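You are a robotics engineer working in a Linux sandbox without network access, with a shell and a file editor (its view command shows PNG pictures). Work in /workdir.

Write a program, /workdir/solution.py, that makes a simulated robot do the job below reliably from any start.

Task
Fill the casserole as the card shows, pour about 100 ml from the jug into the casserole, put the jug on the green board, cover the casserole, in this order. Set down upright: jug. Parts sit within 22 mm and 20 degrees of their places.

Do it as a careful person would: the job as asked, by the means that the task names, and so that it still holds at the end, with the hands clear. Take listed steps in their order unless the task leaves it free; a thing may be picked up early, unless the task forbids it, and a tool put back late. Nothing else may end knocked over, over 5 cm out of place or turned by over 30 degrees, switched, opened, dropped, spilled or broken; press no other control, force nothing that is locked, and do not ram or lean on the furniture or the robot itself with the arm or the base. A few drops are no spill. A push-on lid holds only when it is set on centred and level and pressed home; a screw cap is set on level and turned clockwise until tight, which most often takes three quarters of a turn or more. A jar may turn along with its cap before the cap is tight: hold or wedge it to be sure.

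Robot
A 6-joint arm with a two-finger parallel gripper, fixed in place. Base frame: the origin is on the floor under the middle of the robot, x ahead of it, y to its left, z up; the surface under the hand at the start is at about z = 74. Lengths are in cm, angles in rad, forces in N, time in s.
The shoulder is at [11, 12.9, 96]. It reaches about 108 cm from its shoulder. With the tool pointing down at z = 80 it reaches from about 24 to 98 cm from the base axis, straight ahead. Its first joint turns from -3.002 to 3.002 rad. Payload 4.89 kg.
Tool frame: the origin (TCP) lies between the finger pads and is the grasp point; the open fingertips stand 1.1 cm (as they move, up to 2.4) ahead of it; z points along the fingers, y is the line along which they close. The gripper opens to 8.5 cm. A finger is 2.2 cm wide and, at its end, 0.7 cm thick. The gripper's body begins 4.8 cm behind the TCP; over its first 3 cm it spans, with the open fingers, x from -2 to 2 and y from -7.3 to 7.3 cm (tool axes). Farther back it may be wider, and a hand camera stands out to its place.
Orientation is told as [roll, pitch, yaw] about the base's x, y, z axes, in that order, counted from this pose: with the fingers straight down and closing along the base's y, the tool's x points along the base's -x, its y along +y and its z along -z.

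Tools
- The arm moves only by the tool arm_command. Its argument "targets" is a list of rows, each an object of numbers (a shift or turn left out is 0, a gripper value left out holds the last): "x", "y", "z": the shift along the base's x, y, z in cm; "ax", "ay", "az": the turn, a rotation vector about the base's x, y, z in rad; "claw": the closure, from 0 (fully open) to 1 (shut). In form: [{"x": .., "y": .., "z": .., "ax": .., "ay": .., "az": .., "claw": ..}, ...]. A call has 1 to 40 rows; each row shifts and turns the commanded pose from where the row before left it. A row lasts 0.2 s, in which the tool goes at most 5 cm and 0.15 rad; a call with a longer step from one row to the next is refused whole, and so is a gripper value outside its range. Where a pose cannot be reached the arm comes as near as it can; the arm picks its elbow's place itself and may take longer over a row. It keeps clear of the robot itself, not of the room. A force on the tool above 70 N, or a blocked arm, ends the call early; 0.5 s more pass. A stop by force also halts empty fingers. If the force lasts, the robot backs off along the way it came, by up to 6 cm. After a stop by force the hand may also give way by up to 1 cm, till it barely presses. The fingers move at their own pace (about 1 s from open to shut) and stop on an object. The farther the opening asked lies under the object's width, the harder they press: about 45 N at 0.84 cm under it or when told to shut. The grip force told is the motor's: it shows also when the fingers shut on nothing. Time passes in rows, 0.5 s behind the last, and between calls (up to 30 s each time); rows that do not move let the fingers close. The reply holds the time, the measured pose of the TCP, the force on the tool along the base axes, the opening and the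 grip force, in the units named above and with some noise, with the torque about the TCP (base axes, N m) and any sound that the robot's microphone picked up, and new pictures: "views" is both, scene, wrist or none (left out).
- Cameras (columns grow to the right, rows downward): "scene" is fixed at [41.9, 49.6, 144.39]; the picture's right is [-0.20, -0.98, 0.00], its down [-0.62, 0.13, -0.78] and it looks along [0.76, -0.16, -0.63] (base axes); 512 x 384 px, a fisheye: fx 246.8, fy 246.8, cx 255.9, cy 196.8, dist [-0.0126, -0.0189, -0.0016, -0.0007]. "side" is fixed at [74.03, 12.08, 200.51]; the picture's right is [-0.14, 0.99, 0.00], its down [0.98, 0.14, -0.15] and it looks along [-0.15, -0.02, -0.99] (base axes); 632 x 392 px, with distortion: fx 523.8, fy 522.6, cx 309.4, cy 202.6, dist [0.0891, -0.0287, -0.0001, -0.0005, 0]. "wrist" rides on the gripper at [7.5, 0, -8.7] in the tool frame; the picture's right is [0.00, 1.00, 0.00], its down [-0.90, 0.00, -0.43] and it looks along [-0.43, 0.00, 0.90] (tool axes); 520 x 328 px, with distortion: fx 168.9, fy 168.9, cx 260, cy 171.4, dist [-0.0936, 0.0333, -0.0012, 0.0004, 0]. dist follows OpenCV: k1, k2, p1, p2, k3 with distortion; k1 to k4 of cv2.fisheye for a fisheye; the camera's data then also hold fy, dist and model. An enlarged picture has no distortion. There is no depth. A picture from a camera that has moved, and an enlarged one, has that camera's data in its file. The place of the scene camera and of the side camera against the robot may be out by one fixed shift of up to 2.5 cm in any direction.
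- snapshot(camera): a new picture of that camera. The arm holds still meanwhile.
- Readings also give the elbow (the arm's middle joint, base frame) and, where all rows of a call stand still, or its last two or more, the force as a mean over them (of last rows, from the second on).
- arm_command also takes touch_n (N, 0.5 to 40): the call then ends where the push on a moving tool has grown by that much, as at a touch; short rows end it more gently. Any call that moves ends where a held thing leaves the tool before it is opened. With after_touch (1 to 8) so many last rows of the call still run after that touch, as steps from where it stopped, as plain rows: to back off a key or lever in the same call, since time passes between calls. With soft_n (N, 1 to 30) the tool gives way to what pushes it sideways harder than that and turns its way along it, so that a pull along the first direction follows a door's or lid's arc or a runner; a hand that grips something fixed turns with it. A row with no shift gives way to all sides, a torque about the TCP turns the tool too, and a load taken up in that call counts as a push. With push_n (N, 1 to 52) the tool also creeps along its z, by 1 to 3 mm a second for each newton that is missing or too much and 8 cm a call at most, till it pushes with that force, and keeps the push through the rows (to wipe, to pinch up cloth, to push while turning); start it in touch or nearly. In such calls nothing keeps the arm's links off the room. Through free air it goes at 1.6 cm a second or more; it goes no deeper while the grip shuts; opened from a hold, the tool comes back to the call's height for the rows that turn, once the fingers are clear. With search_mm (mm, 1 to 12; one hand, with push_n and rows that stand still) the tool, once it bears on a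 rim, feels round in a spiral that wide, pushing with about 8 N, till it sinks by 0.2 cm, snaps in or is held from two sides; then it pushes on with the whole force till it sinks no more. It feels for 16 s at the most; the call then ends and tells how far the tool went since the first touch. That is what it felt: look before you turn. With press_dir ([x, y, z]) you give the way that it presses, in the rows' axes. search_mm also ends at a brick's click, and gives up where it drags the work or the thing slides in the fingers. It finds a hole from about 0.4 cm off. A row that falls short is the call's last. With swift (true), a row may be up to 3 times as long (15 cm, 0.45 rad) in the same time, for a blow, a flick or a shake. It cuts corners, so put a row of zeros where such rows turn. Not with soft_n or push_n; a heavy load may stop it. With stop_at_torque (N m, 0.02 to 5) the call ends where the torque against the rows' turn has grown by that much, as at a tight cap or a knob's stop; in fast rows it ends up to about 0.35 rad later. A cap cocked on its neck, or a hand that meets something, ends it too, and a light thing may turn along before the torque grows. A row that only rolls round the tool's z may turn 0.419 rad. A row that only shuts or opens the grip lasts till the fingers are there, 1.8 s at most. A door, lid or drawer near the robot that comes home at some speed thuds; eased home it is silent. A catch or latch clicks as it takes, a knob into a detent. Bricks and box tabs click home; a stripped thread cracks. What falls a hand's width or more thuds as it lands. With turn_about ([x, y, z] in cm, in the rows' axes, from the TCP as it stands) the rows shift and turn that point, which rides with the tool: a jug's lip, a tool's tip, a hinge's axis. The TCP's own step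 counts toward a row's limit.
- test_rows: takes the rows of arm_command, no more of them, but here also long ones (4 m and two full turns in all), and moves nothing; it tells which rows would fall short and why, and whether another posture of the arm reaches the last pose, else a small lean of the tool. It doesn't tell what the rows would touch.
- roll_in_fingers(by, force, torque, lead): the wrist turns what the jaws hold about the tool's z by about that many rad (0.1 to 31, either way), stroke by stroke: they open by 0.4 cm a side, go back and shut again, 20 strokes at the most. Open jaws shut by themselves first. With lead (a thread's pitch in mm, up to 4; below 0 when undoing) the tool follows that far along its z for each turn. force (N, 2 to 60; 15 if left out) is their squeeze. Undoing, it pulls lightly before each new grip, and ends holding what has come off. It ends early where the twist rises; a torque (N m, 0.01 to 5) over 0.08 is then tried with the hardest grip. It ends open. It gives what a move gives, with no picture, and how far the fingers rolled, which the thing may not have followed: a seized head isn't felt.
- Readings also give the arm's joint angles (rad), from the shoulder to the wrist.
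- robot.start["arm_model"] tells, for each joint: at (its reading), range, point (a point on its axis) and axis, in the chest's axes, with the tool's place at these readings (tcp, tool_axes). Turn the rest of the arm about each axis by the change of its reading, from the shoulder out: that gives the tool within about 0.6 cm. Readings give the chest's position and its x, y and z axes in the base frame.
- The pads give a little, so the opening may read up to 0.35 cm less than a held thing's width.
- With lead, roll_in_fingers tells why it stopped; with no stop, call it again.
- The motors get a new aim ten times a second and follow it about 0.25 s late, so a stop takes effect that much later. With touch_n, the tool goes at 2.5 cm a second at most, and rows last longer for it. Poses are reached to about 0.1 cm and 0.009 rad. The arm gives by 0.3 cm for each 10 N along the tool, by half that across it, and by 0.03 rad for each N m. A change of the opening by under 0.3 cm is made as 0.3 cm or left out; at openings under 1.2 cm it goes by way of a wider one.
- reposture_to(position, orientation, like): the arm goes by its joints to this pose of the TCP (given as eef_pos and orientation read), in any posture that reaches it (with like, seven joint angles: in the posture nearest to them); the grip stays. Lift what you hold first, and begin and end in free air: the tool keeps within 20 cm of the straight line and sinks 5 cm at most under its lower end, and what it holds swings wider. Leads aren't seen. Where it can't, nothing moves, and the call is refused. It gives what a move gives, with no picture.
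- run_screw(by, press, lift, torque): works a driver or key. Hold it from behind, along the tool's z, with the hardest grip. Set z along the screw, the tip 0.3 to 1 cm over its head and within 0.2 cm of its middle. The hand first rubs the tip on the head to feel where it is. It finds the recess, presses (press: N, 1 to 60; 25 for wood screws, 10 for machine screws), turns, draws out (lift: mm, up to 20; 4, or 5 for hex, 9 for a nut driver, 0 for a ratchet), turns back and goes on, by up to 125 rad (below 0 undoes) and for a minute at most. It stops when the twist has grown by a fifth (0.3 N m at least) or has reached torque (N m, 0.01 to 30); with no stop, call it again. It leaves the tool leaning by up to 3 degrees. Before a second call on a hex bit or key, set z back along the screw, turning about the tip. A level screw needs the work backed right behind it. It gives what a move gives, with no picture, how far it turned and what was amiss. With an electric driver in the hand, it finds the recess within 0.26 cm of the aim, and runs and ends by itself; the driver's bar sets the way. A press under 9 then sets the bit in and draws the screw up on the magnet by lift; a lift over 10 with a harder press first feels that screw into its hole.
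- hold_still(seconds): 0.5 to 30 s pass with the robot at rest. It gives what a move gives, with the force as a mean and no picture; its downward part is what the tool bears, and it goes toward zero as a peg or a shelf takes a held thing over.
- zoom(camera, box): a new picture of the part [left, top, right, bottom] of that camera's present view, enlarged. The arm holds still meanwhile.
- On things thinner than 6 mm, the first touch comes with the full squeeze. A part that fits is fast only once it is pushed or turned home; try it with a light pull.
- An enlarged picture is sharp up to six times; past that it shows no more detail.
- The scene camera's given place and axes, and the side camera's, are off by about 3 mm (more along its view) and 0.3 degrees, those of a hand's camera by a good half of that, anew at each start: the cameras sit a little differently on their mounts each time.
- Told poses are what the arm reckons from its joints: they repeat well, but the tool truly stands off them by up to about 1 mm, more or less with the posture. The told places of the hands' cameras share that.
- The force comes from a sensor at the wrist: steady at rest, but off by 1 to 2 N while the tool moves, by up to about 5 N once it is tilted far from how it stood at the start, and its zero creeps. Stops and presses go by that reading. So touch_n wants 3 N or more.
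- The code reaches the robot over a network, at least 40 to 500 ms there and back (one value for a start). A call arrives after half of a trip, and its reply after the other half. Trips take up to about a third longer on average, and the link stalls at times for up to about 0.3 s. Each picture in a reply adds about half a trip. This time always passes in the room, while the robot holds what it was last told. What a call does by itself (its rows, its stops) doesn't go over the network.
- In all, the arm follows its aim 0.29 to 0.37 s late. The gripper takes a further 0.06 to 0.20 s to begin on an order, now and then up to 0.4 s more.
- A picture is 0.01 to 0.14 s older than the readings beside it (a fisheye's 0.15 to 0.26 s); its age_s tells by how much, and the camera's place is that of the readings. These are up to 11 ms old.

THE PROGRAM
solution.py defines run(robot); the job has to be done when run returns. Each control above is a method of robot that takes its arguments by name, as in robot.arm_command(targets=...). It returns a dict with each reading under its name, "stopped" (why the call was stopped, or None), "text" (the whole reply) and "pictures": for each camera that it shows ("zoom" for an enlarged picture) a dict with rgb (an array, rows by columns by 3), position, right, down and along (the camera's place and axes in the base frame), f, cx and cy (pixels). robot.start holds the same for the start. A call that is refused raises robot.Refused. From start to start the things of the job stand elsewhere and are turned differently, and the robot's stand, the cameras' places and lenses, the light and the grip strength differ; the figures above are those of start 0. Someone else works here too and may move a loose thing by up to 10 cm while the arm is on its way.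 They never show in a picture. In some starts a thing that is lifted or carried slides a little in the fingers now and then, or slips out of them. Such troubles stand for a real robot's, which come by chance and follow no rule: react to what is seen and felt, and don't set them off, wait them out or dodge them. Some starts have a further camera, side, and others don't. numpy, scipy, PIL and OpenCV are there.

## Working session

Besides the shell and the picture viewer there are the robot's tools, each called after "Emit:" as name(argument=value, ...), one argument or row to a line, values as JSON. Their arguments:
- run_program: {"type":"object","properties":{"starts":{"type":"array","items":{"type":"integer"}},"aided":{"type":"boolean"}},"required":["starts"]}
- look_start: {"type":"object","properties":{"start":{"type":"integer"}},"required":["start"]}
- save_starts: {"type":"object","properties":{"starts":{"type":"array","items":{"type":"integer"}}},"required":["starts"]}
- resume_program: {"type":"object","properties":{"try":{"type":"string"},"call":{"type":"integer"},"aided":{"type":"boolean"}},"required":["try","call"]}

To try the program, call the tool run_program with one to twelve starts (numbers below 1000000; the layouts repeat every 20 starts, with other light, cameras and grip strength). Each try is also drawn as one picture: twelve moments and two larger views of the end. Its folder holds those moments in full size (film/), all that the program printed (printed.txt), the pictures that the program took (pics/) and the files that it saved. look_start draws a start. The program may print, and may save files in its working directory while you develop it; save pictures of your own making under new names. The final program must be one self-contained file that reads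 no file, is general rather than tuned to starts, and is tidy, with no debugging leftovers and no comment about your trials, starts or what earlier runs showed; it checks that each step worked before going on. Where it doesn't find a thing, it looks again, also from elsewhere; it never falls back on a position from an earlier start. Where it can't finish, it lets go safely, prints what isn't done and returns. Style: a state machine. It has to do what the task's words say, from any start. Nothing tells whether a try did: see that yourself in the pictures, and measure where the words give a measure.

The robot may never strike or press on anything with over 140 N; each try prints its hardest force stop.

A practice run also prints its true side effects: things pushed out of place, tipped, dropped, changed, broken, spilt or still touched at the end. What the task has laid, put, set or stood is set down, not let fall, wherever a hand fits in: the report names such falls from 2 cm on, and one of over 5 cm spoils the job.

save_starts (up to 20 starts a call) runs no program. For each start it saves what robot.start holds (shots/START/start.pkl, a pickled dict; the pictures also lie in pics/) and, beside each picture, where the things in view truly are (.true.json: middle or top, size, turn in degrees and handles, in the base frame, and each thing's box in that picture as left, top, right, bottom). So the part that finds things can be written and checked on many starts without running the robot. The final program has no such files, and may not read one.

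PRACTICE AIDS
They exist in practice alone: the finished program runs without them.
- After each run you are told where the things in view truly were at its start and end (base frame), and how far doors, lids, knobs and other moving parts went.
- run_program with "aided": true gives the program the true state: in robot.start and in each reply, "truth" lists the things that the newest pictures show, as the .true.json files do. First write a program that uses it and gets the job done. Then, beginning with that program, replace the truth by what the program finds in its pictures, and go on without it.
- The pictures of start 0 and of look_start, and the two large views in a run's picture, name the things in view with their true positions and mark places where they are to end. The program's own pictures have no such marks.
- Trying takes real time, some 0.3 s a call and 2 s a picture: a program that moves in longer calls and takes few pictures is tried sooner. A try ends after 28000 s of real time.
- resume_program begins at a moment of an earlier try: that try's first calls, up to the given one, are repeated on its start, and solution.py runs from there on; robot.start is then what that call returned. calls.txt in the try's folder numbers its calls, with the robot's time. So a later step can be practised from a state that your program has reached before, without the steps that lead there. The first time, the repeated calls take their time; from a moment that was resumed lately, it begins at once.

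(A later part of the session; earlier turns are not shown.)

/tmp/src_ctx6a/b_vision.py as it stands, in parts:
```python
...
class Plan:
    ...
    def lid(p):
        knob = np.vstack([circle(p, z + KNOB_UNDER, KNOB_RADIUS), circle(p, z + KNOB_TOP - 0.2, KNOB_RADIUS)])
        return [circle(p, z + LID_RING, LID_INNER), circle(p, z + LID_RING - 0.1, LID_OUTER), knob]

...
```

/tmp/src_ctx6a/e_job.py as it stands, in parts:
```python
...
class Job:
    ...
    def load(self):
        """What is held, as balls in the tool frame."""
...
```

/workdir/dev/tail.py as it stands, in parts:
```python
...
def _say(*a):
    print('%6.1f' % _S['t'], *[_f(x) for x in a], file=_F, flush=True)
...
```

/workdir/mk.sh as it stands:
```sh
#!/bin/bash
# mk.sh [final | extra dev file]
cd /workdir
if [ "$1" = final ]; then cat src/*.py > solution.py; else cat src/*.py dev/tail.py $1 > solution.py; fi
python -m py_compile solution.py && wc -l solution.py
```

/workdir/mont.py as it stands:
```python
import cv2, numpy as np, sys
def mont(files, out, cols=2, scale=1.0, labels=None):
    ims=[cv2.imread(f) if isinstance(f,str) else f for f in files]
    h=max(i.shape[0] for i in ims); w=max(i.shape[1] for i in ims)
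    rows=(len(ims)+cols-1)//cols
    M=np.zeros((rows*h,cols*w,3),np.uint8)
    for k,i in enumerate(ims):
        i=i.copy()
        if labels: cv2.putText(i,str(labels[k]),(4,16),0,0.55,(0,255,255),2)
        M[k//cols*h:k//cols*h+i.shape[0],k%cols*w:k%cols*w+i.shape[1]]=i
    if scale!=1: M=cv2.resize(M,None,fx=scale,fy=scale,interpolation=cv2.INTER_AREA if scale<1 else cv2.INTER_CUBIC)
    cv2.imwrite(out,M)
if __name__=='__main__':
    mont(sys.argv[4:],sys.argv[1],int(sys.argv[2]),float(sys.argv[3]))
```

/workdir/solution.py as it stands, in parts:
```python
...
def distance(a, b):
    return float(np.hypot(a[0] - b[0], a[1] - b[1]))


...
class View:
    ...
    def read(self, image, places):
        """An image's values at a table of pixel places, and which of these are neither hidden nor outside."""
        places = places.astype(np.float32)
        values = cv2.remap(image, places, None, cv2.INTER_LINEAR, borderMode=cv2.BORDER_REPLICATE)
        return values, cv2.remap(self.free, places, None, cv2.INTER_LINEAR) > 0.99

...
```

```bash
cd /workdir && cat > /tmp/t.py <<'E'
import pickle,numpy as np
for n in (128,8):
    s=pickle.load(open(f'shots/{n}/start.pkl','rb'))
    print({k:s[k] for k in ('eef_pos','orientation','joint angles','elbow','chest position')})
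E
python /tmp/t.py; head -8 runs/049_start128/calls.txt; cat dev/tail.py | head -60
```

```text
{'eef_pos': [-3.48, -55.9, 117.47], 'orientation': [0.0, 0.002, -0.002], 'joint angles': [-1.977, 0.143, 0.0, 1.335, 1.478, 1.573, -1.976], 'elbow': [4.18, -5.81, 138.13], 'chest position': [0.01, 0.01, 95.99]}
{'eef_pos': [11.48, -51.51, 112.44], 'orientation': [0.0, 0.0, -0.002], 'joint angles': [-1.726, 0.021, 0.0, 1.597, 1.618, 1.571, -1.724], 'elbow': [6.6, -1.01, 138.49], 'chest position': [-0.01, -0.0, 96.0]}
1 1.5 s arm_command
2 2.6 s arm_command
3 3.7 s arm_command
4 8.0 s arm_command
5 8.0 s snapshot
6 8.2 s zoom
7 11.2 s arm_command
8 11.2 s zoom


# ======== development tail
import pickle as _pk, sys as _sys, time as _time, traceback as _tb
np.set_printoptions(precision=2, suppress=True, linewidth=200)
_LOG, _S, _F = [], dict(t=0.0, truth=None, job=None, n=0), open('log.txt', 'w')
def _f(x):
    if isinstance(x, Piece): return '%s%s z%.2f y%.0f q%.2f%s' % (x.kind.name, np.array(x.xy), x.z, np.degrees(x.yaw), x.quality, ' T%.0f' % np.degrees(x.tilt) if x.tilt else '')
    if isinstance(x, Spot): return '%s z%.2f y%s q%.2f' % (np.array(x.xy), x.z, None if x.yaw is None else round(np.degrees(x.yaw)), x.quality)
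    if isinstance(x, Pose): return '%s y%.0f p%.0f r%.0f' % (x.xyz, *np.degrees(x[1:]))
    if isinstance(x, (list, tuple)): return '[' + ', '.join(map(_f, x)) + ']'
    if isinstance(x, float): return '%.2f' % x
    if isinstance(x, Kind): return x.name
    return str(x)
def _say(*a):
    print('%6.1f' % _S['t'], *[_f(x) for x in a], file=_F, flush=True)
def _wrapfn(name):
    f = globals()[name]
    def g(*a, **k):
        r = f(*a, **k)
        if _sys._getframe(1).f_code.co_name not in ('find_pieces', '<listcomp>', 'track_pot') or name in ('find_pieces', 'plan_detour'): _say('    ', name, '->', r)
        return r
    globals()[name] = g
for _n in ('spot_pot fit_pot find_card find_board fit_piece find_pieces spot_lid fit_lid spot_jug fit_wine fit_jug wine_level track_pot track_board fit_tumbled plan_detour find_clutter').split():
    if _n in globals(): _wrapfn(_n)
_note, _view = Arm.note, Arm.view
def _note2(self, r):
    s = _note(self, r); _S['t'] = r['t']; _S['n'] += 1
    _say('  #', self.pose, 'w%.2f/%.2f %.1fN' % (self.width, getattr(self, 'asked', 0), self.squeeze), self.force, s or '', *[(k, r[k]) for k in r if 'sound' in k or 'hear' in k or 'micro' in k])
    return s
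def _view2(self, p):
    _LOG.append(dict(pic=dict(p, position=p['position'] + self.axes @ self.trim), xyz=self.pose.xyz, axes=self.axes, width=self.width, grey=self.grey, state=_S.get('state'), t=_S['t'], truth=_S['truth'], by=_sys._getframe(2).f_code.co_name))
    _say('   pic', len(_LOG) - 1, _LOG[-1]['by'])
    return _view(self, p)
Arm.note, Arm.view = _note2, _view2
class _Spy:
    def __init__(s, r): s._r = r
    def __getattr__(s, k):
        v = getattr(s._r, k)
        if k in ('zoom', 'snapshot'):
            def g(**kw):
                r = v(**kw); _S['truth'] = r.get('truth'); return r
            return g
        return v
def run(robot):
    job = Job(_Spy(robot)); state = job.decide
    if 'DEV' in globals(): state = DEV(job) or state
    try:
        while state:
            try:
                _S['state'] = state.__name__; _say('STATE', state.__name__)
                state = state()
            except Disturbed as upset:
                print('%.0f again: %s' % (_S['t'], upset)); _say('DISTURBED', upset)
                state = job.recover
    except (Unfinished, robot.Refused) as reason:
        _say('GIVEUP', reason); job.give_up(reason)
    except Exception:
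        _say(_tb.format_exc()); print(_tb.format_exc()[-400:])
    finally:
```

```bash
cd /workdir && cat > dev/x_first.py <<'E'
def DEV(job):
    cmd = job.arm.robot._r.arm_command
    def spy(**k):
        r = cmd(**k); _say('ROWS', len(k['targets']), r['text'][:600]); return r
    job.arm.robot.__dict__['arm_command'] = spy
    job.find_card = lambda: None
E
./mk.sh dev/x_first.py
```

```text
2024 solution.py
```

Emit:
run_program(
  starts=[128],
  aided=true,
)

```text
start 128: the program ran to its end; ended at 11 s after 8 calls; force stops 0; side effects: none; picture: runs/051_start128/film.png
truly, at the start (base frame, cm): casserole middle [62.4, -50.6, 78.3], turned -137.0 degrees; seared beef joint middle [21.1, -53.9, 76.7], turned -15.0 degrees; seared beef joint middle [33.5, -57.9, 76.7], turned -20.0 degrees; carrot chunk middle [10.0, -78.4, 76.2], turned 39.0 degrees; carrot chunk middle [16.0, -80.4, 76.2], turned -14.0 degrees; carrot chunk middle [22.1, -82.3, 76.2], turned 125.0 degrees; carrot chunk middle [28.2, -84.3, 76.2], turned 35.0 degrees; carrot chunk middle [11.9, -72.4, 76.2], turned 28.0 degrees; potato half middle [13.8, -66.4, 76.0], turned 73.0 degrees; potato half middle [19.9, -68.4, 76.0], turned 164.0 degrees; potato half middle [26.0, -70.3, 76.0], turned 98.0 degrees; potato half middle [32.1, -72.3, 76.0], turned 18.0 degrees; potato half middle [30.2, -78.3, 76.0], turned 89.0 degrees; peeled shallot middle [18.0, -74.4, 76.4], turned -11.0 degrees; peeled shallot middle [24.1, -76.3, 76.4], turned 69.0 degrees; carrot round middle [15.9, -60.0, 75.4], turned 96.0 degrees
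truly, at the end (base frame, cm): casserole middle [62.4, -50.6, 78.3], turned -137.0 degrees; seared beef joint middle [21.1, -53.9, 76.7], turned -15.0 degrees; seared beef joint middle [33.5, -57.9, 76.7], turned -20.0 degrees; carrot chunk middle [10.0, -78.4, 76.2], turned 39.0 degrees; carrot chunk middle [16.0, -80.4, 76.2], turned -14.0 degrees; carrot chunk middle [22.1, -82.3, 76.2], turned 125.0 degrees; carrot chunk middle [28.2, -84.3, 76.2], turned 35.0 degrees; carrot chunk middle [11.9, -72.4, 76.2], turned 28.0 degrees; potato half middle [13.8, -66.4, 76.0], turned 73.0 degrees; potato half middle [19.9, -68.4, 76.0], turned 164.0 degrees; potato half middle [26.0, -70.3, 76.0], turned 98.0 degrees; potato half middle [32.1, -72.3, 76.0], turned 18.0 degrees; potato half middle [30.2, -78.3, 76.0], turned 89.0 degrees; peeled shallot middle [18.0, -74.4, 76.4], turned -11.0 degrees; peeled shallot middle [24.1, -76.3, 76.4], turned 69.0 degrees; carrot round middle [15.9, -60.0, 75.4], turned 96.0 degrees
2 again: the arm did not get there
```

```bash
cd /workdir && cut -c1-420 runs/051_start128/log.txt | head -40; python - <<'E'
import pickle,glob,numpy as np
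for p in sorted(glob.glob('/workdir/shots/*/start.pkl'),key=lambda p:int(p.split('/')[-2])):
    s=pickle.load(open(p,'rb')); print(p.split('/')[-2],s['eef_pos'],s['joint angles'][0],end=' | ')
print(s['arm_model']['range'])
E
```

```text
   0.0   # [ -3.48 -55.9  117.47] y-0 p-0 r0 w8.51/0.00 0.0N [0. 0. 0.] 
   0.0 STATE decide
   0.0 STATE find_casserole
   0.0 ROWS 21 t: 1.5
eef_pos: [-3.5, -55.95, 117.46]
orientation: [0.005, -0.051, -0.445]
ft_force: [0.0, 0.5, 0.1]
moment: [-0.05, 0.01, -0.02]
grip_width: 8.51
gripper_force: 0.0
joint angles: [-2.0, 0.14, 0.0, 1.34, 1.475, 1.52, -1.555]
elbow: [4.21, -5.68, 138.08]
out of reach, approached as far as the arm can: row 4 (row 4: the arm would meet the robot's body; short by 0.0 cm and 0.087 rad)
joints allow a turn about the tool's z of: [4.538, -1.396]
chest position: [0.01, 0.01, 95.99]
chest axes: [[1.0, 0.0, 0.0], [0.0, 1.0, 0.0], [0.0, 0.0, 1.0]]
   1.5   # [ -3.5  -55.95 117.46] y-25 p3 r0 w8.51/8.51 0.0N [0.  0.5 0.1] 
   1.5 DISTURBED the arm did not get there
   1.5 STATE recover
   1.5 ROWS 2 t: 2.6
eef_pos: [-3.5, -55.95, 117.46]
orientation: [0.005, -0.051, -0.444]
ft_force: [0.3, 0.6, 0.3]
mean force: [0.05, 0.46, 0.22]
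moment: [-0.07, 0.05, -0.02]
grip_width: 8.51
gripper_force: 0.2
joint angles: [-2.0, 0.14, 0.0, 1.34, 1.475, 1.52, -1.555]
elbow: [4.21, -5.68, 138.08]
joints allow a turn about the tool's z of: [4.538, -1.396]
chest position: [0.01, 0.01, 95.99]
chest axes: [[1.0, 0.0, 0.0], [0.0, 1.0, 0.0], [0.0, 0.0, 1.0]]
   2.6   # [ -3.5  -55.95 117.46] y-25 p3 r0 w8.51/8.51 0.2N [0.3 0.6 0.3] 
   2.6 ROWS 2 t: 3.7
eef_pos: [-3.5, -55.95, 117.46]
orientation: [0.005, -0.051, -0.444]
ft_force: [-0.3, 0.7, 0.3]
mean force: [0.06, 0.45, 0.2]
moment: [-0.08, -0.03, -0.02]
grip_width: 8.51
0 [59.57, -6.34, 112.85] -0.37 | 1 [28.16, -37.83, 110.85] -1.353 | 2 [26.12, -46.54, 112.76] -1.429 | 3 [45.02, -20.79, 111.03] -0.798 | 4 [52.64, -30.48, 110.44] -0.82 | 5 [33.96, -42.14, 113.45] -1.253 | 6 [47.33, -30.0, 120.29] -0.894 | 7 [55.87, -4.52, 112.38] -0.361 | 8 [11.48, -51.51, 112.44] -1.726 | 9 [7.58, -48.64, 116.94] -1.817 | 10 [43.02, 19.81, 119.7] 0.166 | 11 [54.65, -12.27, 114.33] -0.518 | 12 [32.54, -40.14, 116.48] -1.269 | 13 [44.0, 40.94, 116.48] 0.579 | 14 [55.88, -4.33, 116.63] -0.358 | 15 [57.61, -19.76, 117.09] -0.611 | 16 [52.7, -19.09, 120.41] -0.656 | 17 [37.57, -41.62, 118.78] -1.182 | 18 [22.58, -43.45, 115.71] -1.499 | 19 [52.37, -19.98, 117.23] -0.675 | 128 [-3.48, -55.9, 117.47] -1.977 | [[-2.96706, 2.96706], [-1.65806, 1.95477], [0.0, 0.0], [0.03491, 2.86234], [-1.15192, 4.76475], [-2.96706, 2.96706], [-3.05433, 3.05433]]
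```

```bash
cd /workdir && ./mk.sh final && cmp solution.py /tmp/final_049.py; cat > dev/upsets.py <<'E'
exec(open('/workdir/dev/lib.py').read())
ims,labels=[],[]
for r in sys.argv[1:]:
    pics=[p for p in sorted(glob.glob(f'runs/{r}/pics/*.json')) if not p.split('/')[-1].startswith('000')]
    js=[json.load(open(p)) for p in pics]
    high=[i for i,(p,j) in enumerate(zip(pics,js)) if 'zoom' in p and 115<j['position'][2]<117 and i>6]
    first=js[high[0]]['position']; high=[i for i in high if distance(js[i]['position'],first)<3]
    for i in high[1:-2]:
        ims+= [cv2.resize(cv2.imread(pics[k][:-5]+'.png'),(400,252),interpolation=cv2.INTER_AREA) for k in (high[0],i-1,i)]
        labels+=[r[9:]+' first',pics[i-1].split('/')[-1][:3]+' before',pics[i].split('/')[-1][:3]+' after']
mont(ims,'v/a.png',3,1,labels)
E
python dev/upsets.py 049_start122 049_start125 049_start124 049_start126
```

```text
1956 solution.py
```

View /workdir/v/a.png

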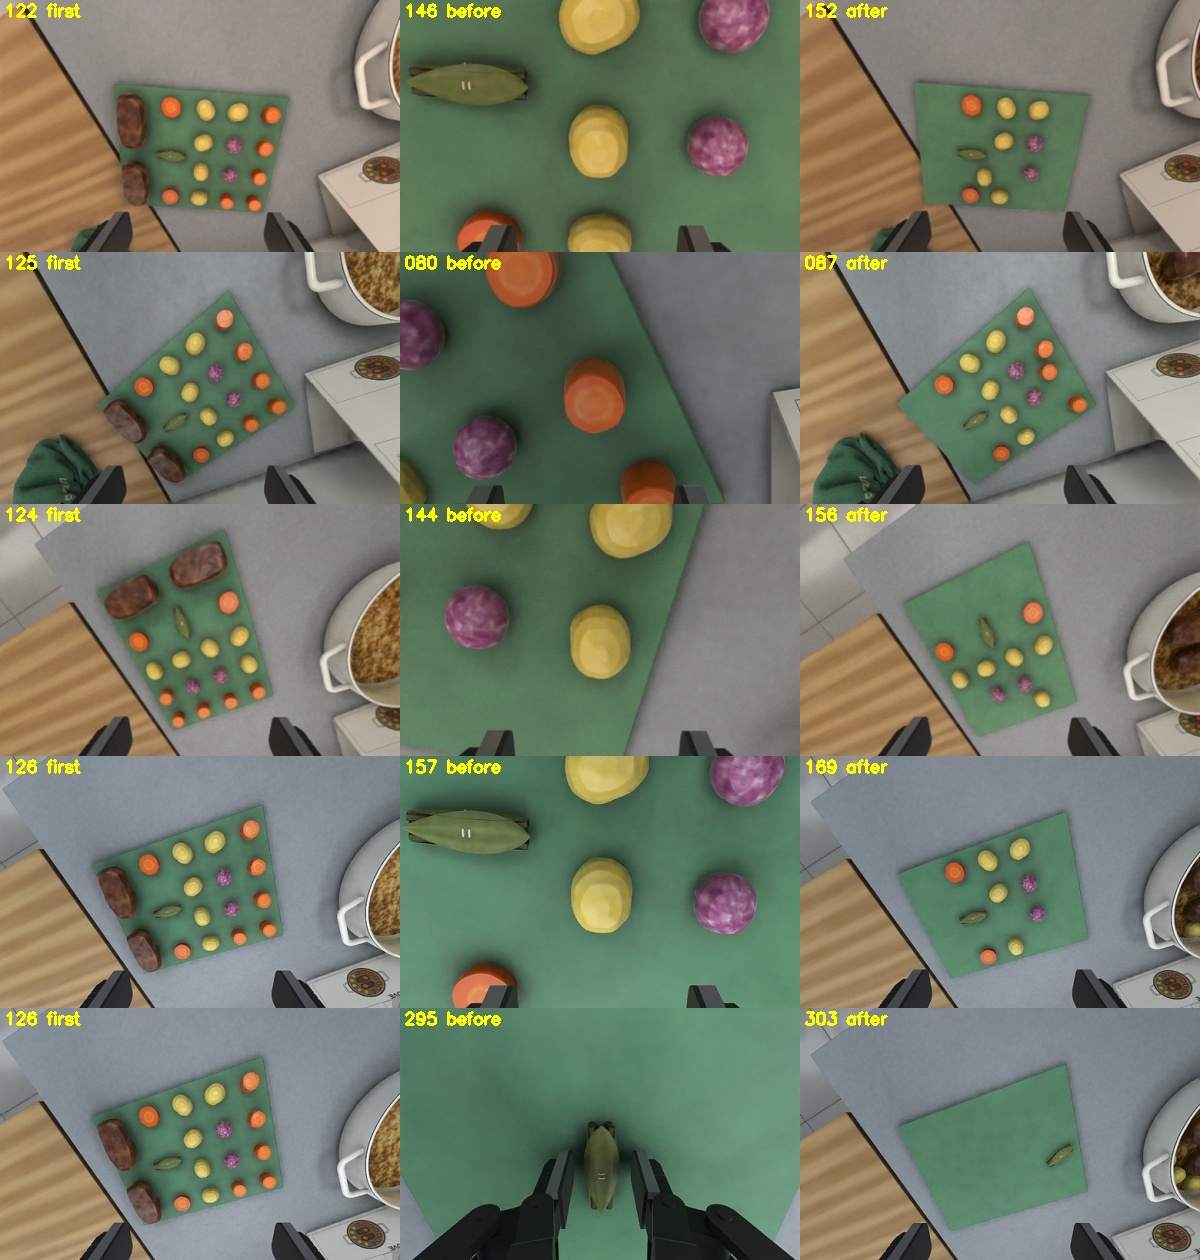

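Emit:
run_program(
  starts=[129,130,131,132,133,135,136,137,138,139],
)

```text
start 129: the program ran to its end; ended at 653 s after 319 calls; force stops 0; side effects: none; picture: runs/052_start129/film.png
truly, at the start (base frame, cm): casserole middle [61.6, -42.9, 78.3], turned -138.0 degrees; seared beef joint middle [33.2, -48.3, 76.7], turned -44.0 degrees; seared beef joint middle [42.1, -57.8, 76.7], turned -49.0 degrees; carrot chunk middle [11.6, -64.1, 76.2], turned 10.0 degrees; carrot chunk middle [15.9, -68.8, 76.2], turned -44.0 degrees; carrot chunk middle [20.3, -73.5, 76.2], turned 96.0 degrees; carrot chunk middle [24.6, -78.2, 76.2], turned 6.0 degrees; carrot chunk middle [16.2, -59.9, 76.2], turned -2.0 degrees; potato half middle [20.8, -55.6, 76.0], turned 44.0 degrees; potato half middle [25.2, -60.3, 76.0], turned 134.0 degrees; potato half middle [29.5, -65.0, 76.0], turned 69.0 degrees; potato half middle [33.9, -69.7, 76.0], turned -11.0 degrees; potato half middle [29.2, -73.9, 76.0], turned 59.0 degrees; peeled shallot middle [20.5, -64.5, 76.4], turned -41.0 degrees; peeled shallot middle [24.9, -69.2, 76.4], turned 40.0 degrees; carrot round middle [25.7, -51.0, 75.4], turned 66.0 degrees
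truly, at the end (base frame, cm): casserole middle [61.6, -42.9, 78.3], turned -138.0 degrees; seared beef joint middle [59.2, -40.6, 76.4], turned 42.0 degrees; seared beef joint middle [63.8, -45.4, 76.4], turned 43.0 degrees; carrot chunk middle [59.7, -34.1, 75.9], turned 17.0 degrees; carrot chunk middle [68.2, -36.9, 75.9], turned -100.0 degrees; carrot chunk middle [70.2, -41.1, 75.9], turned -173.0 degrees; carrot chunk middle [70.1, -45.5, 75.9], turned 63.0 degrees; carrot chunk middle [64.4, -34.4, 75.9], turned -30.0 degrees; potato half middle [52.9, -40.2, 75.8], turned 162.0 degrees; potato half middle [52.7, -44.9, 75.8], turned -172.0 degrees; potato half middle [55.2, -48.9, 75.8], turned 42.0 degrees; potato half middle [59.1, -51.4, 75.8], turned -105.0 degrees; potato half middle [63.6, -51.6, 75.8], turned 107.0 degrees; peeled shallot middle [55.5, -36.3, 76.2], turned -11.0 degrees; peeled shallot middle [67.6, -49.4, 76.2], turned 67.0 degrees; carrot round middle [61.2, -38.9, 78.9], turned 82.0 degrees
Trying again: the arm was stopped (stopped in row 7: the held thing left the tool; the commanded pose is now the measured one).
Done: filled, 100 ml poured, the jug on the board, the lid on.

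start 130: the program ran to its end; ended at 631 s after 304 calls; force stops 0; side effects: none; picture: runs/052_start130/film.png
truly, at the start (base frame, cm): casserole middle [64.4, 14.3, 78.3], turned -89.0 degrees; seared beef joint middle [56.6, -32.3, 76.7], turned 100.0 degrees; seared beef joint middle [55.2, -19.4, 76.7], turned 94.0 degrees; carrot chunk middle [83.5, -32.4, 76.2], turned 153.0 degrees; carrot chunk middle [82.8, -26.1, 76.2], turned 100.0 degrees; carrot chunk middle [82.1, -19.7, 76.2], turned -120.0 degrees; carrot chunk middle [81.3, -13.4, 76.2], turned 149.0 degrees; carrot chunk middle [77.2, -33.1, 76.2], turned 142.0 degrees; potato half middle [71.0, -33.8, 76.0], turned -172.0 degrees; potato half middle [70.3, -27.5, 76.0], turned -82.0 degrees; potato half middle [69.5, -21.1, 76.0], turned -148.0 degrees; potato half middle [68.8, -14.8, 76.0], turned 132.0 degrees; potato half middle [75.1, -14.1, 76.0], turned -157.0 degrees; peeled shallot middle [76.5, -26.8, 76.4], turned 103.0 degrees; peeled shallot middle [75.8, -20.4, 76.4], turned -176.0 degrees; carrot round middle [64.3, -34.6, 75.4], turned -150.0 degrees
truly, at the end (base frame, cm): casserole middle [64.4, 14.3, 78.3], turned -89.0 degrees; seared beef joint middle [67.7, 14.7, 76.4], turned 90.0 degrees; seared beef joint middle [61.1, 14.2, 76.4], turned 92.0 degrees; carrot chunk middle [71.8, 18.8, 75.9], turned -153.0 degrees; carrot chunk middle [68.7, 22.0, 75.9], turned 179.0 degrees; carrot chunk middle [64.2, 23.0, 75.9], turned -15.0 degrees; carrot chunk middle [56.4, 18.7, 75.9], turned 100.0 degrees; carrot chunk middle [59.7, 22.0, 75.9], turned 108.0 degrees; potato half middle [69.0, 6.8, 75.8], turned 119.0 degrees; potato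 half middle [64.8, 5.5, 75.8], turned -86.0 degrees; potato half middle [60.0, 6.3, 75.8], turned -119.0 degrees; potato half middle [56.7, 9.7, 75.8], turned -151.0 degrees; potato half middle [72.0, 10.0, 75.8], turned 145.0 degrees; peeled shallot middle [73.1, 14.5, 76.2], turned 125.0 degrees; peeled shallot middle [55.3, 14.1, 76.2], turned -159.0 degrees; carrot round middle [67.4, 12.1, 78.9], turned -124.0 degrees
Done: filled, 100 ml poured, the jug on the board, the lid on.

start 131: the program ran to its end; ended at 735 s after 323 calls; force stops 0; side effects: none; picture: runs/052_start131/film.png
truly, at the start (base frame, cm): casserole middle [64.0, 19.6, 78.3], turned -93.0 degrees; seared beef joint middle [35.7, -20.4, 76.7], turned 91.0 degrees; seared beef joint middle [36.1, -7.5, 76.7], turned 86.0 degrees; carrot chunk middle [62.2, -24.5, 76.2], turned 145.0 degrees; carrot chunk middle [62.5, -18.1, 76.2], turned 91.0 degrees; carrot chunk middle [62.7, -11.7, 76.2], turned -129.0 degrees; carrot chunk middle [62.9, -5.3, 76.2], turned 141.0 degrees; carrot chunk middle [55.9, -24.3, 76.2], turned 133.0 degrees; potato half middle [49.6, -24.0, 76.0], turned 179.0 degrees; potato half middle [49.9, -17.6, 76.0], turned -90.0 degrees; potato half middle [50.1, -11.3, 76.0], turned -156.0 degrees; potato half middle [50.3, -4.9, 76.0], turned 124.0 degrees; potato half middle [56.6, -5.1, 76.0], turned -165.0 degrees; peeled shallot middle [56.2, -17.9, 76.4], turned 95.0 degrees; peeled shallot middle [56.4, -11.5, 76.4], turned 175.0 degrees; carrot round middle [42.9, -23.8, 75.4], turned -159.0 degrees
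truly, at the end (base frame, cm): casserole middle [64.0, 19.6, 78.3], turned -93.0 degrees; seared beef joint middle [67.4, 19.8, 76.4], turned 86.0 degrees; seared beef joint middle [60.7, 19.8, 76.4], turned 88.0 degrees; carrot chunk middle [71.9, 23.8, 75.9], turned -164.0 degrees; carrot chunk middle [68.8, 27.1, 75.9], turned 166.0 degrees; carrot chunk middle [64.4, 28.4, 75.9], turned -31.0 degrees; carrot chunk middle [59.9, 27.7, 75.9], turned 84.0 degrees; carrot chunk middle [56.5, 24.5, 75.9], turned 127.0 degrees; potato half middle [68.1, 12.1, 75.8], turned 117.0 degrees; potato half middle [56.1, 15.6, 75.8], turned 32.0 degrees; potato half middle [59.3, 11.9, 75.8], turned -125.0 degrees; potato half middle [63.8, 10.8, 75.8], turned 85.0 degrees; potato half middle [71.5, 14.9, 75.8], turned 147.0 degrees; peeled shallot middle [72.7, 19.3, 76.2], turned 111.0 degrees; peeled shallot middle [55.0, 20.1, 76.2], turned -174.0 degrees; carrot round middle [66.9, 17.5, 78.9], turned -133.0 degrees
Trying again: the fingers closed on no potato half.
Done: filled, 100 ml poured, the jug on the board, the lid on.

start 132: the program ran to its end; ended at 852 s after 334 calls; force stops 0; side effects: none; picture: runs/052_start132/film.png
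truly, at the start (base frame, cm): casserole middle [70.5, -42.7, 78.3], turned -138.0 degrees; seared beef joint middle [47.8, -53.7, 76.7], turned -47.0 degrees; seared beef joint middle [56.2, -63.6, 76.7], turned -52.0 degrees; carrot chunk middle [25.5, -68.6, 76.2], turned 7.0 degrees; carrot chunk middle [29.6, -73.5, 76.2], turned -46.0 degrees; carrot chunk middle [33.7, -78.4, 76.2], turned 94.0 degrees; carrot chunk middle [37.9, -83.3, 76.2], turned 3.0 degrees; carrot chunk middle [30.3, -64.5, 76.2], turned -4.0 degrees; potato half middle [35.1, -60.5, 76.0], turned 42.0 degrees; potato half middle [39.2, -65.3, 76.0], turned 132.0 degrees; potato half middle [43.4, -70.2, 76.0], turned 66.0 degrees; potato half middle [47.5, -75.1, 76.0], turned -14.0 degrees; potato half middle [42.7, -79.2, 76.0], turned 57.0 degrees; peeled shallot middle [34.4, -69.4, 76.4], turned -43.0 degrees; peeled shallot middle [38.5, -74.3, 76.4], turned 38.0 degrees; carrot round middle [40.2, -56.1, 75.4], turned 64.0 degrees
truly, at the end (base frame, cm): casserole middle [70.5, -42.7, 78.3], turned -138.0 degrees; seared beef joint middle [68.2, -40.4, 76.4], turned 42.0 degrees; seared beef joint middle [72.7, -45.3, 76.4], turned 42.0 degrees; carrot chunk middle [73.2, -34.3, 75.9], turned -27.0 degrees; carrot chunk middle [77.2, -36.7, 75.9], turned -107.0 degrees; carrot chunk middle [79.1, -40.9, 75.9], turned -179.0 degrees; carrot chunk middle [79.0, -45.5, 75.9], turned 56.0 degrees; carrot chunk middle [68.6, -34.1, 75.9], turned -13.0 degrees; potato half middle [61.9, -40.1, 75.8], turned 155.0 degrees; potato half middle [61.6, -44.9, 75.8], turned -169.0 degrees; potato half middle [64.0, -49.0, 75.8], turned 41.0 degrees; potato half middle [67.9, -51.4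, 75.8], turned -106.0 degrees; potato half middle [72.4, -51.6, 75.8], turned 102.0 degrees; peeled shallot middle [64.4, -36.1, 76.2], turned -24.0 degrees; peeled shallot middle [76.4, -49.3, 76.2], turned 58.0 degrees; carrot round middle [70.0, -38.9, 78.9], turned 69.0 degrees
Trying again: the arm was stopped (stopped in row 6: the held thing left the tool; the commanded pose is now the measured one).
Trying again: the arm was stopped (stopped in row 9: the held thing left the tool; the commanded pose is now the measured one).
Done: filled, 100 ml poured, the jug on the board, the lid on.

start 133: the program ran to its end; ended at 788 s after 303 calls; force stops 0; side effects: none; picture: runs/052_start133/film.png
truly, at the start (base frame, cm): casserole middle [69.2, 18.6, 78.3], turned -89.0 degrees; seared beef joint middle [65.3, -16.1, 76.7], turned -104.0 degrees; seared beef joint middle [61.5, -28.5, 76.7], turned -109.0 degrees; carrot chunk middle [40.7, -5.2, 76.2], turned -50.0 degrees; carrot chunk middle [38.9, -11.4, 76.2], turned -104.0 degrees; carrot chunk middle [37.0, -17.5, 76.2], turned 36.0 degrees; carrot chunk middle [35.1, -23.6, 76.2], turned -54.0 degrees; carrot chunk middle [46.8, -7.1, 76.2], turned -62.0 degrees; potato half middle [52.8, -9.0, 76.0], turned -16.0 degrees; potato half middle [50.9, -15.1, 76.0], turned 74.0 degrees; potato half middle [49.0, -21.2, 76.0], turned 9.0 degrees; potato half middle [47.1, -27.3, 76.0], turned -71.0 degrees; potato half middle [41.1, -25.4, 76.0], turned -1.0 degrees; peeled shallot middle [44.9, -13.2, 76.4], turned -101.0 degrees; peeled shallot middle [43.0, -19.3, 76.4], turned -20.0 degrees; carrot round middle [59.2, -10.9, 75.4], turned 6.0 degrees
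truly, at the end (base frame, cm): casserole middle [69.2, 18.6, 78.3], turned -89.0 degrees; seared beef joint middle [66.0, 18.6, 76.4], turned -89.0 degrees; seared beef joint middle [72.6, 18.8, 76.4], turned -89.0 degrees; carrot chunk middle [64.7, 26.4, 75.9], turned -101.0 degrees; carrot chunk middle [69.2, 27.4, 75.9], turned 6.0 degrees; carrot chunk middle [61.5, 23.0, 75.9], turned 28.0 degrees; carrot chunk middle [73.6, 26.2, 75.9], turned 45.0 degrees; carrot chunk middle [76.7, 23.2, 75.9], turned -22.0 degrees; potato half middle [74.1, 11.2, 75.8], turned -56.0 degrees; potato half middle [61.6, 14.0, 75.8], turned 34.0 degrees; potato half middle [69.6, 9.7, 75.8], turned 95.0 degrees; potato half middle [77.2, 14.4, 75.8], turned -28.0 degrees; potato half middle [65.1, 10.6, 75.8], turned 60.0 degrees; peeled shallot middle [60.3, 18.5, 76.2], turned -79.0 degrees; peeled shallot middle [78.0, 18.9, 76.2], turned 9.0 degrees; carrot round middle [72.5, 16.5, 78.9], turned 14.0 degrees
Done: filled, 101 ml poured, the jug on the board, the lid on.

start 135: the program ran to its end; ended at 726 s after 335 calls; force stops 0; side effects: none; picture: runs/052_start135/film.png
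truly, at the start (base frame, cm): casserole middle [66.0, -39.8, 78.3], turned -134.0 degrees; seared beef joint middle [19.1, -61.5, 76.7], turned 58.0 degrees; seared beef joint middle [26.6, -50.9, 76.7], turned 52.0 degrees; carrot chunk middle [39.0, -79.5, 76.2], turned 111.0 degrees; carrot chunk middle [42.7, -74.3, 76.2], turned 58.0 degrees; carrot chunk middle [46.5, -69.1, 76.2], turned -162.0 degrees; carrot chunk middle [50.2, -63.9, 76.2], turned 107.0 degrees; carrot chunk middle [33.9, -75.9, 76.2], turned 100.0 degrees; potato half middle [28.8, -72.2, 76.0], turned 146.0 degrees; potato half middle [32.5, -67.0, 76.0], turned -124.0 degrees; potato half middle [36.2, -61.8, 76.0], turned 170.0 degrees; potato half middle [39.9, -56.6, 76.0], turned 91.0 degrees; potato half middle [45.0, -60.3, 76.0], turned 161.0 degrees; peeled shallot middle [37.6, -70.7, 76.4], turned 61.0 degrees; peeled shallot middle [41.3, -65.5, 76.4], turned 142.0 degrees; carrot round middle [23.3, -68.3, 75.4], turned 168.0 degrees
truly, at the end (base frame, cm): casserole middle [66.0, -39.8, 78.3], turned -134.0 degrees; seared beef joint middle [68.6, -42.0, 76.4], turned 45.0 degrees; seared beef joint middle [63.6, -37.5, 76.4], turned 46.0 degrees; carrot chunk middle [74.5, -41.9, 75.9], turned 164.0 degrees; carrot chunk middle [74.5, -37.4, 75.9], turned 139.0 degrees; carrot chunk middle [68.2, -31.0, 75.9], turned 153.0 degrees; carrot chunk middle [63.6, -31.2, 75.9], turned 89.0 degrees; carrot chunk middle [72.3, -33.3, 75.9], turned 45.0 degrees; potato half middle [68.5, -48.3, 75.8], turned 104.0 degrees; potato half middle [59.9, -46.3, 75.8], turned -131.0 degrees; potato half middle [57.3, -42.4, 75.8], turned -167.0 degrees; potato half middle [57.2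, -37.6, 75.8], turned 164.0 degrees; potato half middle [64.0, -48.6, 75.8], turned 69.0 degrees; peeled shallot middle [72.4, -46.0, 76.2], turned 83.0 degrees; peeled shallot middle [59.5, -33.6, 76.2], turned 159.0 degrees; carrot round middle [66.7, -43.5, 78.9], turned -165.0 degrees
Trying again: the arm was stopped (stopped in row 6: the held thing left the tool; the commanded pose is now the measured one).
Trying again: the arm was stopped (stopped in row 8: the held thing left the tool; the commanded pose is now the measured one).
Done: filled, 99 ml poured, the jug on the board, the lid on.

start 136: the program ran to its end; ended at 714 s after 305 calls; force stops 0; side effects: none; picture: runs/052_start136/film.png
truly, at the start (base frame, cm): casserole middle [69.3, 27.5, 78.3], turned -89.0 degrees; seared beef joint middle [55.7, -2.9, 76.7], turned -34.0 degrees; seared beef joint middle [66.1, -10.8, 76.7], turned -39.0 degrees; carrot chunk middle [37.1, -22.4, 76.2], turned 20.0 degrees; carrot chunk middle [42.2, -26.2, 76.2], turned -34.0 degrees; carrot chunk middle [47.3, -30.1, 76.2], turned 106.0 degrees; carrot chunk middle [52.4, -33.9, 76.2], turned 16.0 degrees; carrot chunk middle [40.9, -17.3, 76.2], turned 8.0 degrees; potato half middle [44.7, -12.3, 76.0], turned 54.0 degrees; potato half middle [49.8, -16.2, 76.0], turned 144.0 degrees; potato half middle [54.9, -20.0, 76.0], turned 79.0 degrees; potato half middle [60.0, -23.9, 76.0], turned -1.0 degrees; potato half middle [56.2, -28.9, 76.0], turned 70.0 degrees; peeled shallot middle [46.0, -21.2, 76.4], turned -31.0 degrees; peeled shallot middle [51.1, -25.1, 76.4], turned 50.0 degrees; carrot round middle [48.7, -7.0, 75.4], turned 76.0 degrees
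truly, at the end (base frame, cm): casserole middle [69.3, 27.5, 78.3], turned -89.0 degrees; seared beef joint middle [66.1, 27.4, 76.4], turned -90.0 degrees; seared beef joint middle [72.7, 27.7, 76.4], turned -89.0 degrees; carrot chunk middle [61.4, 31.8, 75.9], turned 27.0 degrees; carrot chunk middle [69.1, 36.3, 75.9], turned -86.0 degrees; carrot chunk middle [73.5, 35.1, 75.9], turned -153.0 degrees; carrot chunk middle [77.0, 32.1, 75.9], turned 51.0 degrees; carrot chunk middle [64.7, 35.1, 75.9], turned -24.0 degrees; potato half middle [61.7, 22.7, 75.8], turned 35.0 degrees; potato half middle [65.2, 19.4, 75.8], turned -127.0 degrees; potato half middle [69.7, 18.4, 75.8], turned 92.0 degrees; potato half middle [77.1, 23.3, 75.8], turned -25.0 degrees; potato half middle [74.2, 19.8, 75.8], turned 121.0 degrees; peeled shallot middle [60.3, 27.2, 76.2], turned -1.0 degrees; peeled shallot middle [78.2, 27.7, 76.2], turned 79.0 degrees; carrot round middle [66.0, 29.7, 78.9], turned 81.0 degrees
Done: filled, 102 ml poured, the jug on the board, the lid on.

start 137: the program ran to its end; ended at 691 s after 338 calls; force stops 0; side effects: none; picture: runs/052_start137/film.png
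truly, at the start (base frame, cm): casserole middle [70.1, -42.1, 78.3], turned -138.0 degrees; seared beef joint middle [28.9, -50.5, 76.7], turned -12.0 degrees; seared beef joint middle [41.5, -53.8, 76.7], turned -17.0 degrees; carrot chunk middle [19.1, -75.5, 76.2], turned 42.0 degrees; carrot chunk middle [25.2, -77.1, 76.2], turned -11.0 degrees; carrot chunk middle [31.4, -78.8, 76.2], turned 128.0 degrees; carrot chunk middle [37.6, -80.4, 76.2], turned 38.0 degrees; carrot chunk middle [20.7, -69.4, 76.2], turned 31.0 degrees; potato half middle [22.3, -63.3, 76.0], turned 76.0 degrees; potato half middle [28.5, -65.0, 76.0], turned 167.0 degrees; potato half middle [34.7, -66.6, 76.0], turned 101.0 degrees; potato half middle [40.9, -68.3, 76.0], turned 21.0 degrees; potato half middle [39.2, -74.3, 76.0], turned 92.0 degrees; peeled shallot middle [26.9, -71.1, 76.4], turned -8.0 degrees; peeled shallot middle [33.0, -72.7, 76.4], turned 72.0 degrees; carrot round middle [24.0, -56.8, 75.4], turned 98.0 degrees
truly, at the end (base frame, cm): casserole middle [70.1, -42.1, 78.3], turned -138.0 degrees; seared beef joint middle [67.9, -39.7, 76.4], turned 41.0 degrees; seared beef joint middle [72.2, -44.8, 76.4], turned 41.0 degrees; carrot chunk middle [73.0, -33.5, 75.9], turned 14.0 degrees; carrot chunk middle [76.9, -36.1, 75.9], turned -74.0 degrees; carrot chunk middle [78.8, -40.4, 75.9], turned -148.0 degrees; carrot chunk middle [78.5, -44.7, 75.9], turned 88.0 degrees; carrot chunk middle [68.4, -33.2, 75.9], turned 30.0 degrees; potato half middle [61.6, -39.3, 75.8], turned 155.0 degrees; potato half middle [61.2, -44.0, 75.8], turned -168.0 degrees; potato half middle [63.6, -48.0, 75.8], turned 39.0 degrees; potato half middle [67.4, -50.8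, 75.8], turned 74.0 degrees; potato half middle [71.8, -50.8, 75.8], turned 101.0 degrees; peeled shallot middle [64.1, -35.4, 76.2], turned 23.0 degrees; peeled shallot middle [75.9, -48.6, 76.2], turned 92.0 degrees; carrot round middle [69.7, -38.1, 78.9], turned 114.0 degrees
Trying again: the fingers closed on no carrot chunk.
Trying again: the arm was stopped (stopped in row 6: the held thing left the tool; the commanded pose is now the measured one).
Done: filled, 101 ml poured, the jug on the board, the lid on.

start 138: the program ran to its end; ended at 646 s after 323 calls; force stops 0; side effects: none; picture: runs/052_start138/film.png
truly, at the start (base frame, cm): casserole middle [60.8, -44.2, 78.3], turned -133.0 degrees; seared beef joint middle [13.4, -68.8, 76.7], turned 72.0 degrees; seared beef joint middle [18.1, -56.7, 76.7], turned 67.0 degrees; carrot chunk middle [37.2, -81.4, 76.2], turned 126.0 degrees; carrot chunk middle [39.5, -75.4, 76.2], turned 72.0 degrees; carrot chunk middle [41.8, -69.4, 76.2], turned -148.0 degrees; carrot chunk middle [44.1, -63.5, 76.2], turned 122.0 degrees; carrot chunk middle [31.3, -79.1, 76.2], turned 114.0 degrees; potato half middle [25.4, -76.8, 76.0], turned 160.0 degrees; potato half middle [27.8, -70.8, 76.0], turned -110.0 degrees; potato half middle [30.1, -64.9, 76.0], turned -175.0 degrees; potato half middle [32.4, -58.9, 76.0], turned 105.0 degrees; potato half middle [38.3, -61.2, 76.0], turned 175.0 degrees; peeled shallot middle [33.6, -73.1, 76.4], turned 75.0 degrees; peeled shallot middle [35.9, -67.1, 76.4], turned 156.0 degrees; carrot round middle [19.2, -74.4, 75.4], turned -178.0 degrees
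truly, at the end (base frame, cm): casserole middle [60.8, -44.2, 78.3], turned -133.0 degrees; seared beef joint middle [63.4, -46.2, 76.4], turned 46.0 degrees; seared beef joint middle [58.4, -41.8, 76.4], turned 47.0 degrees; carrot chunk middle [69.4, -46.2, 75.9], turned -178.0 degrees; carrot chunk middle [67.0, -37.6, 75.9], turned 6.0 degrees; carrot chunk middle [62.8, -35.4, 75.9], turned 172.0 degrees; carrot chunk middle [58.2, -35.6, 75.9], turned 108.0 degrees; carrot chunk middle [69.2, -41.6, 75.9], turned -156.0 degrees; potato half middle [63.4, -52.6, 75.8], turned 106.0 degrees; potato half middle [58.9, -52.8, 75.8], turned -101.0 degrees; potato half middle [52.0, -42.1, 75.8], turned 166.0 degrees; potato half middle [52.2, -46.9, 75.8], turned -165.0 degrees; potato half middle [54.6, -50.8, 75.8], turned -134.0 degrees; peeled shallot middle [67.2, -50.2, 76.2], turned 101.0 degrees; peeled shallot middle [54.1, -38.0, 76.2], turned -179.0 degrees; carrot round middle [61.6, -47.9, 78.9], turned -176.0 degrees
Trying again: the fingers closed on no shallot.
Done: filled, 100 ml poured, the jug on the board, the lid on.

start 139: the program ran to its end; ended at 696 s after 303 calls; force stops 0; side effects: none; picture: runs/052_start139/film.png
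truly, at the start (base frame, cm): casserole middle [67.8, 13.3, 78.3], turned -90.0 degrees; seared beef joint middle [47.5, -29.1, 76.7], turned 59.0 degrees; seared beef joint middle [54.9, -18.3, 76.7], turned 53.0 degrees; carrot chunk middle [67.8, -46.7, 76.2], turned 113.0 degrees; carrot chunk middle [71.4, -41.5, 76.2], turned 59.0 degrees; carrot chunk middle [75.1, -36.2, 76.2], turned -161.0 degrees; carrot chunk middle [78.7, -30.9, 76.2], turned 108.0 degrees; carrot chunk middle [62.6, -43.2, 76.2], turned 101.0 degrees; potato half middle [57.4, -39.6, 76.0], turned 147.0 degrees; potato half middle [61.0, -34.3, 76.0], turned -123.0 degrees; potato half middle [64.7, -29.0, 76.0], turned 171.0 degrees; potato half middle [68.3, -23.8, 76.0], turned 92.0 degrees; potato half middle [73.5, -27.3, 76.0], turned 162.0 degrees; peeled shallot middle [66.2, -37.9, 76.4], turned 62.0 degrees; peeled shallot middle [69.9, -32.6, 76.4], turned 143.0 degrees; carrot round middle [51.9, -35.8, 75.4], turned 169.0 degrees
truly, at the end (base frame, cm): casserole middle [67.8, 13.3, 78.3], turned -90.0 degrees; seared beef joint middle [64.7, 13.6, 76.4], turned 88.0 degrees; seared beef joint middle [71.4, 13.1, 76.4], turned 89.0 degrees; carrot chunk middle [72.4, 20.8, 75.9], turned -151.0 degrees; carrot chunk middle [63.5, 21.2, 75.9], turned 31.0 degrees; carrot chunk middle [68.0, 22.3, 75.9], turned 136.0 degrees; carrot chunk middle [75.6, 17.8, 75.9], turned 162.0 degrees; carrot chunk middle [60.2, 17.9, 75.9], turned 108.0 degrees; potato half middle [63.4, 5.3, 75.8], turned -124.0 degrees; potato half middle [60.2, 8.8, 75.8], turned -148.0 degrees; potato half middle [72.5, 5.7, 75.8], turned 118.0 degrees; potato half middle [68.0, 4.4, 75.8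], turned 90.0 degrees; potato half middle [75.5, 8.8, 75.8], turned 146.0 degrees; peeled shallot middle [58.8, 13.4, 76.2], turned 94.0 degrees; peeled shallot middle [76.6, 13.2, 76.2], turned 169.0 degrees; carrot round middle [64.8, 15.7, 78.9], turned 171.0 degrees
Done: filled, 100 ml poured, the jug on the board, the lid on.
```

```bash
cd /workdir && python dev/verify.py 052 && python -c "
from mont import mont
mont(['v/jug.png','v/lid.png'],'v/a.png',1)"
```

```text
(no output)
```

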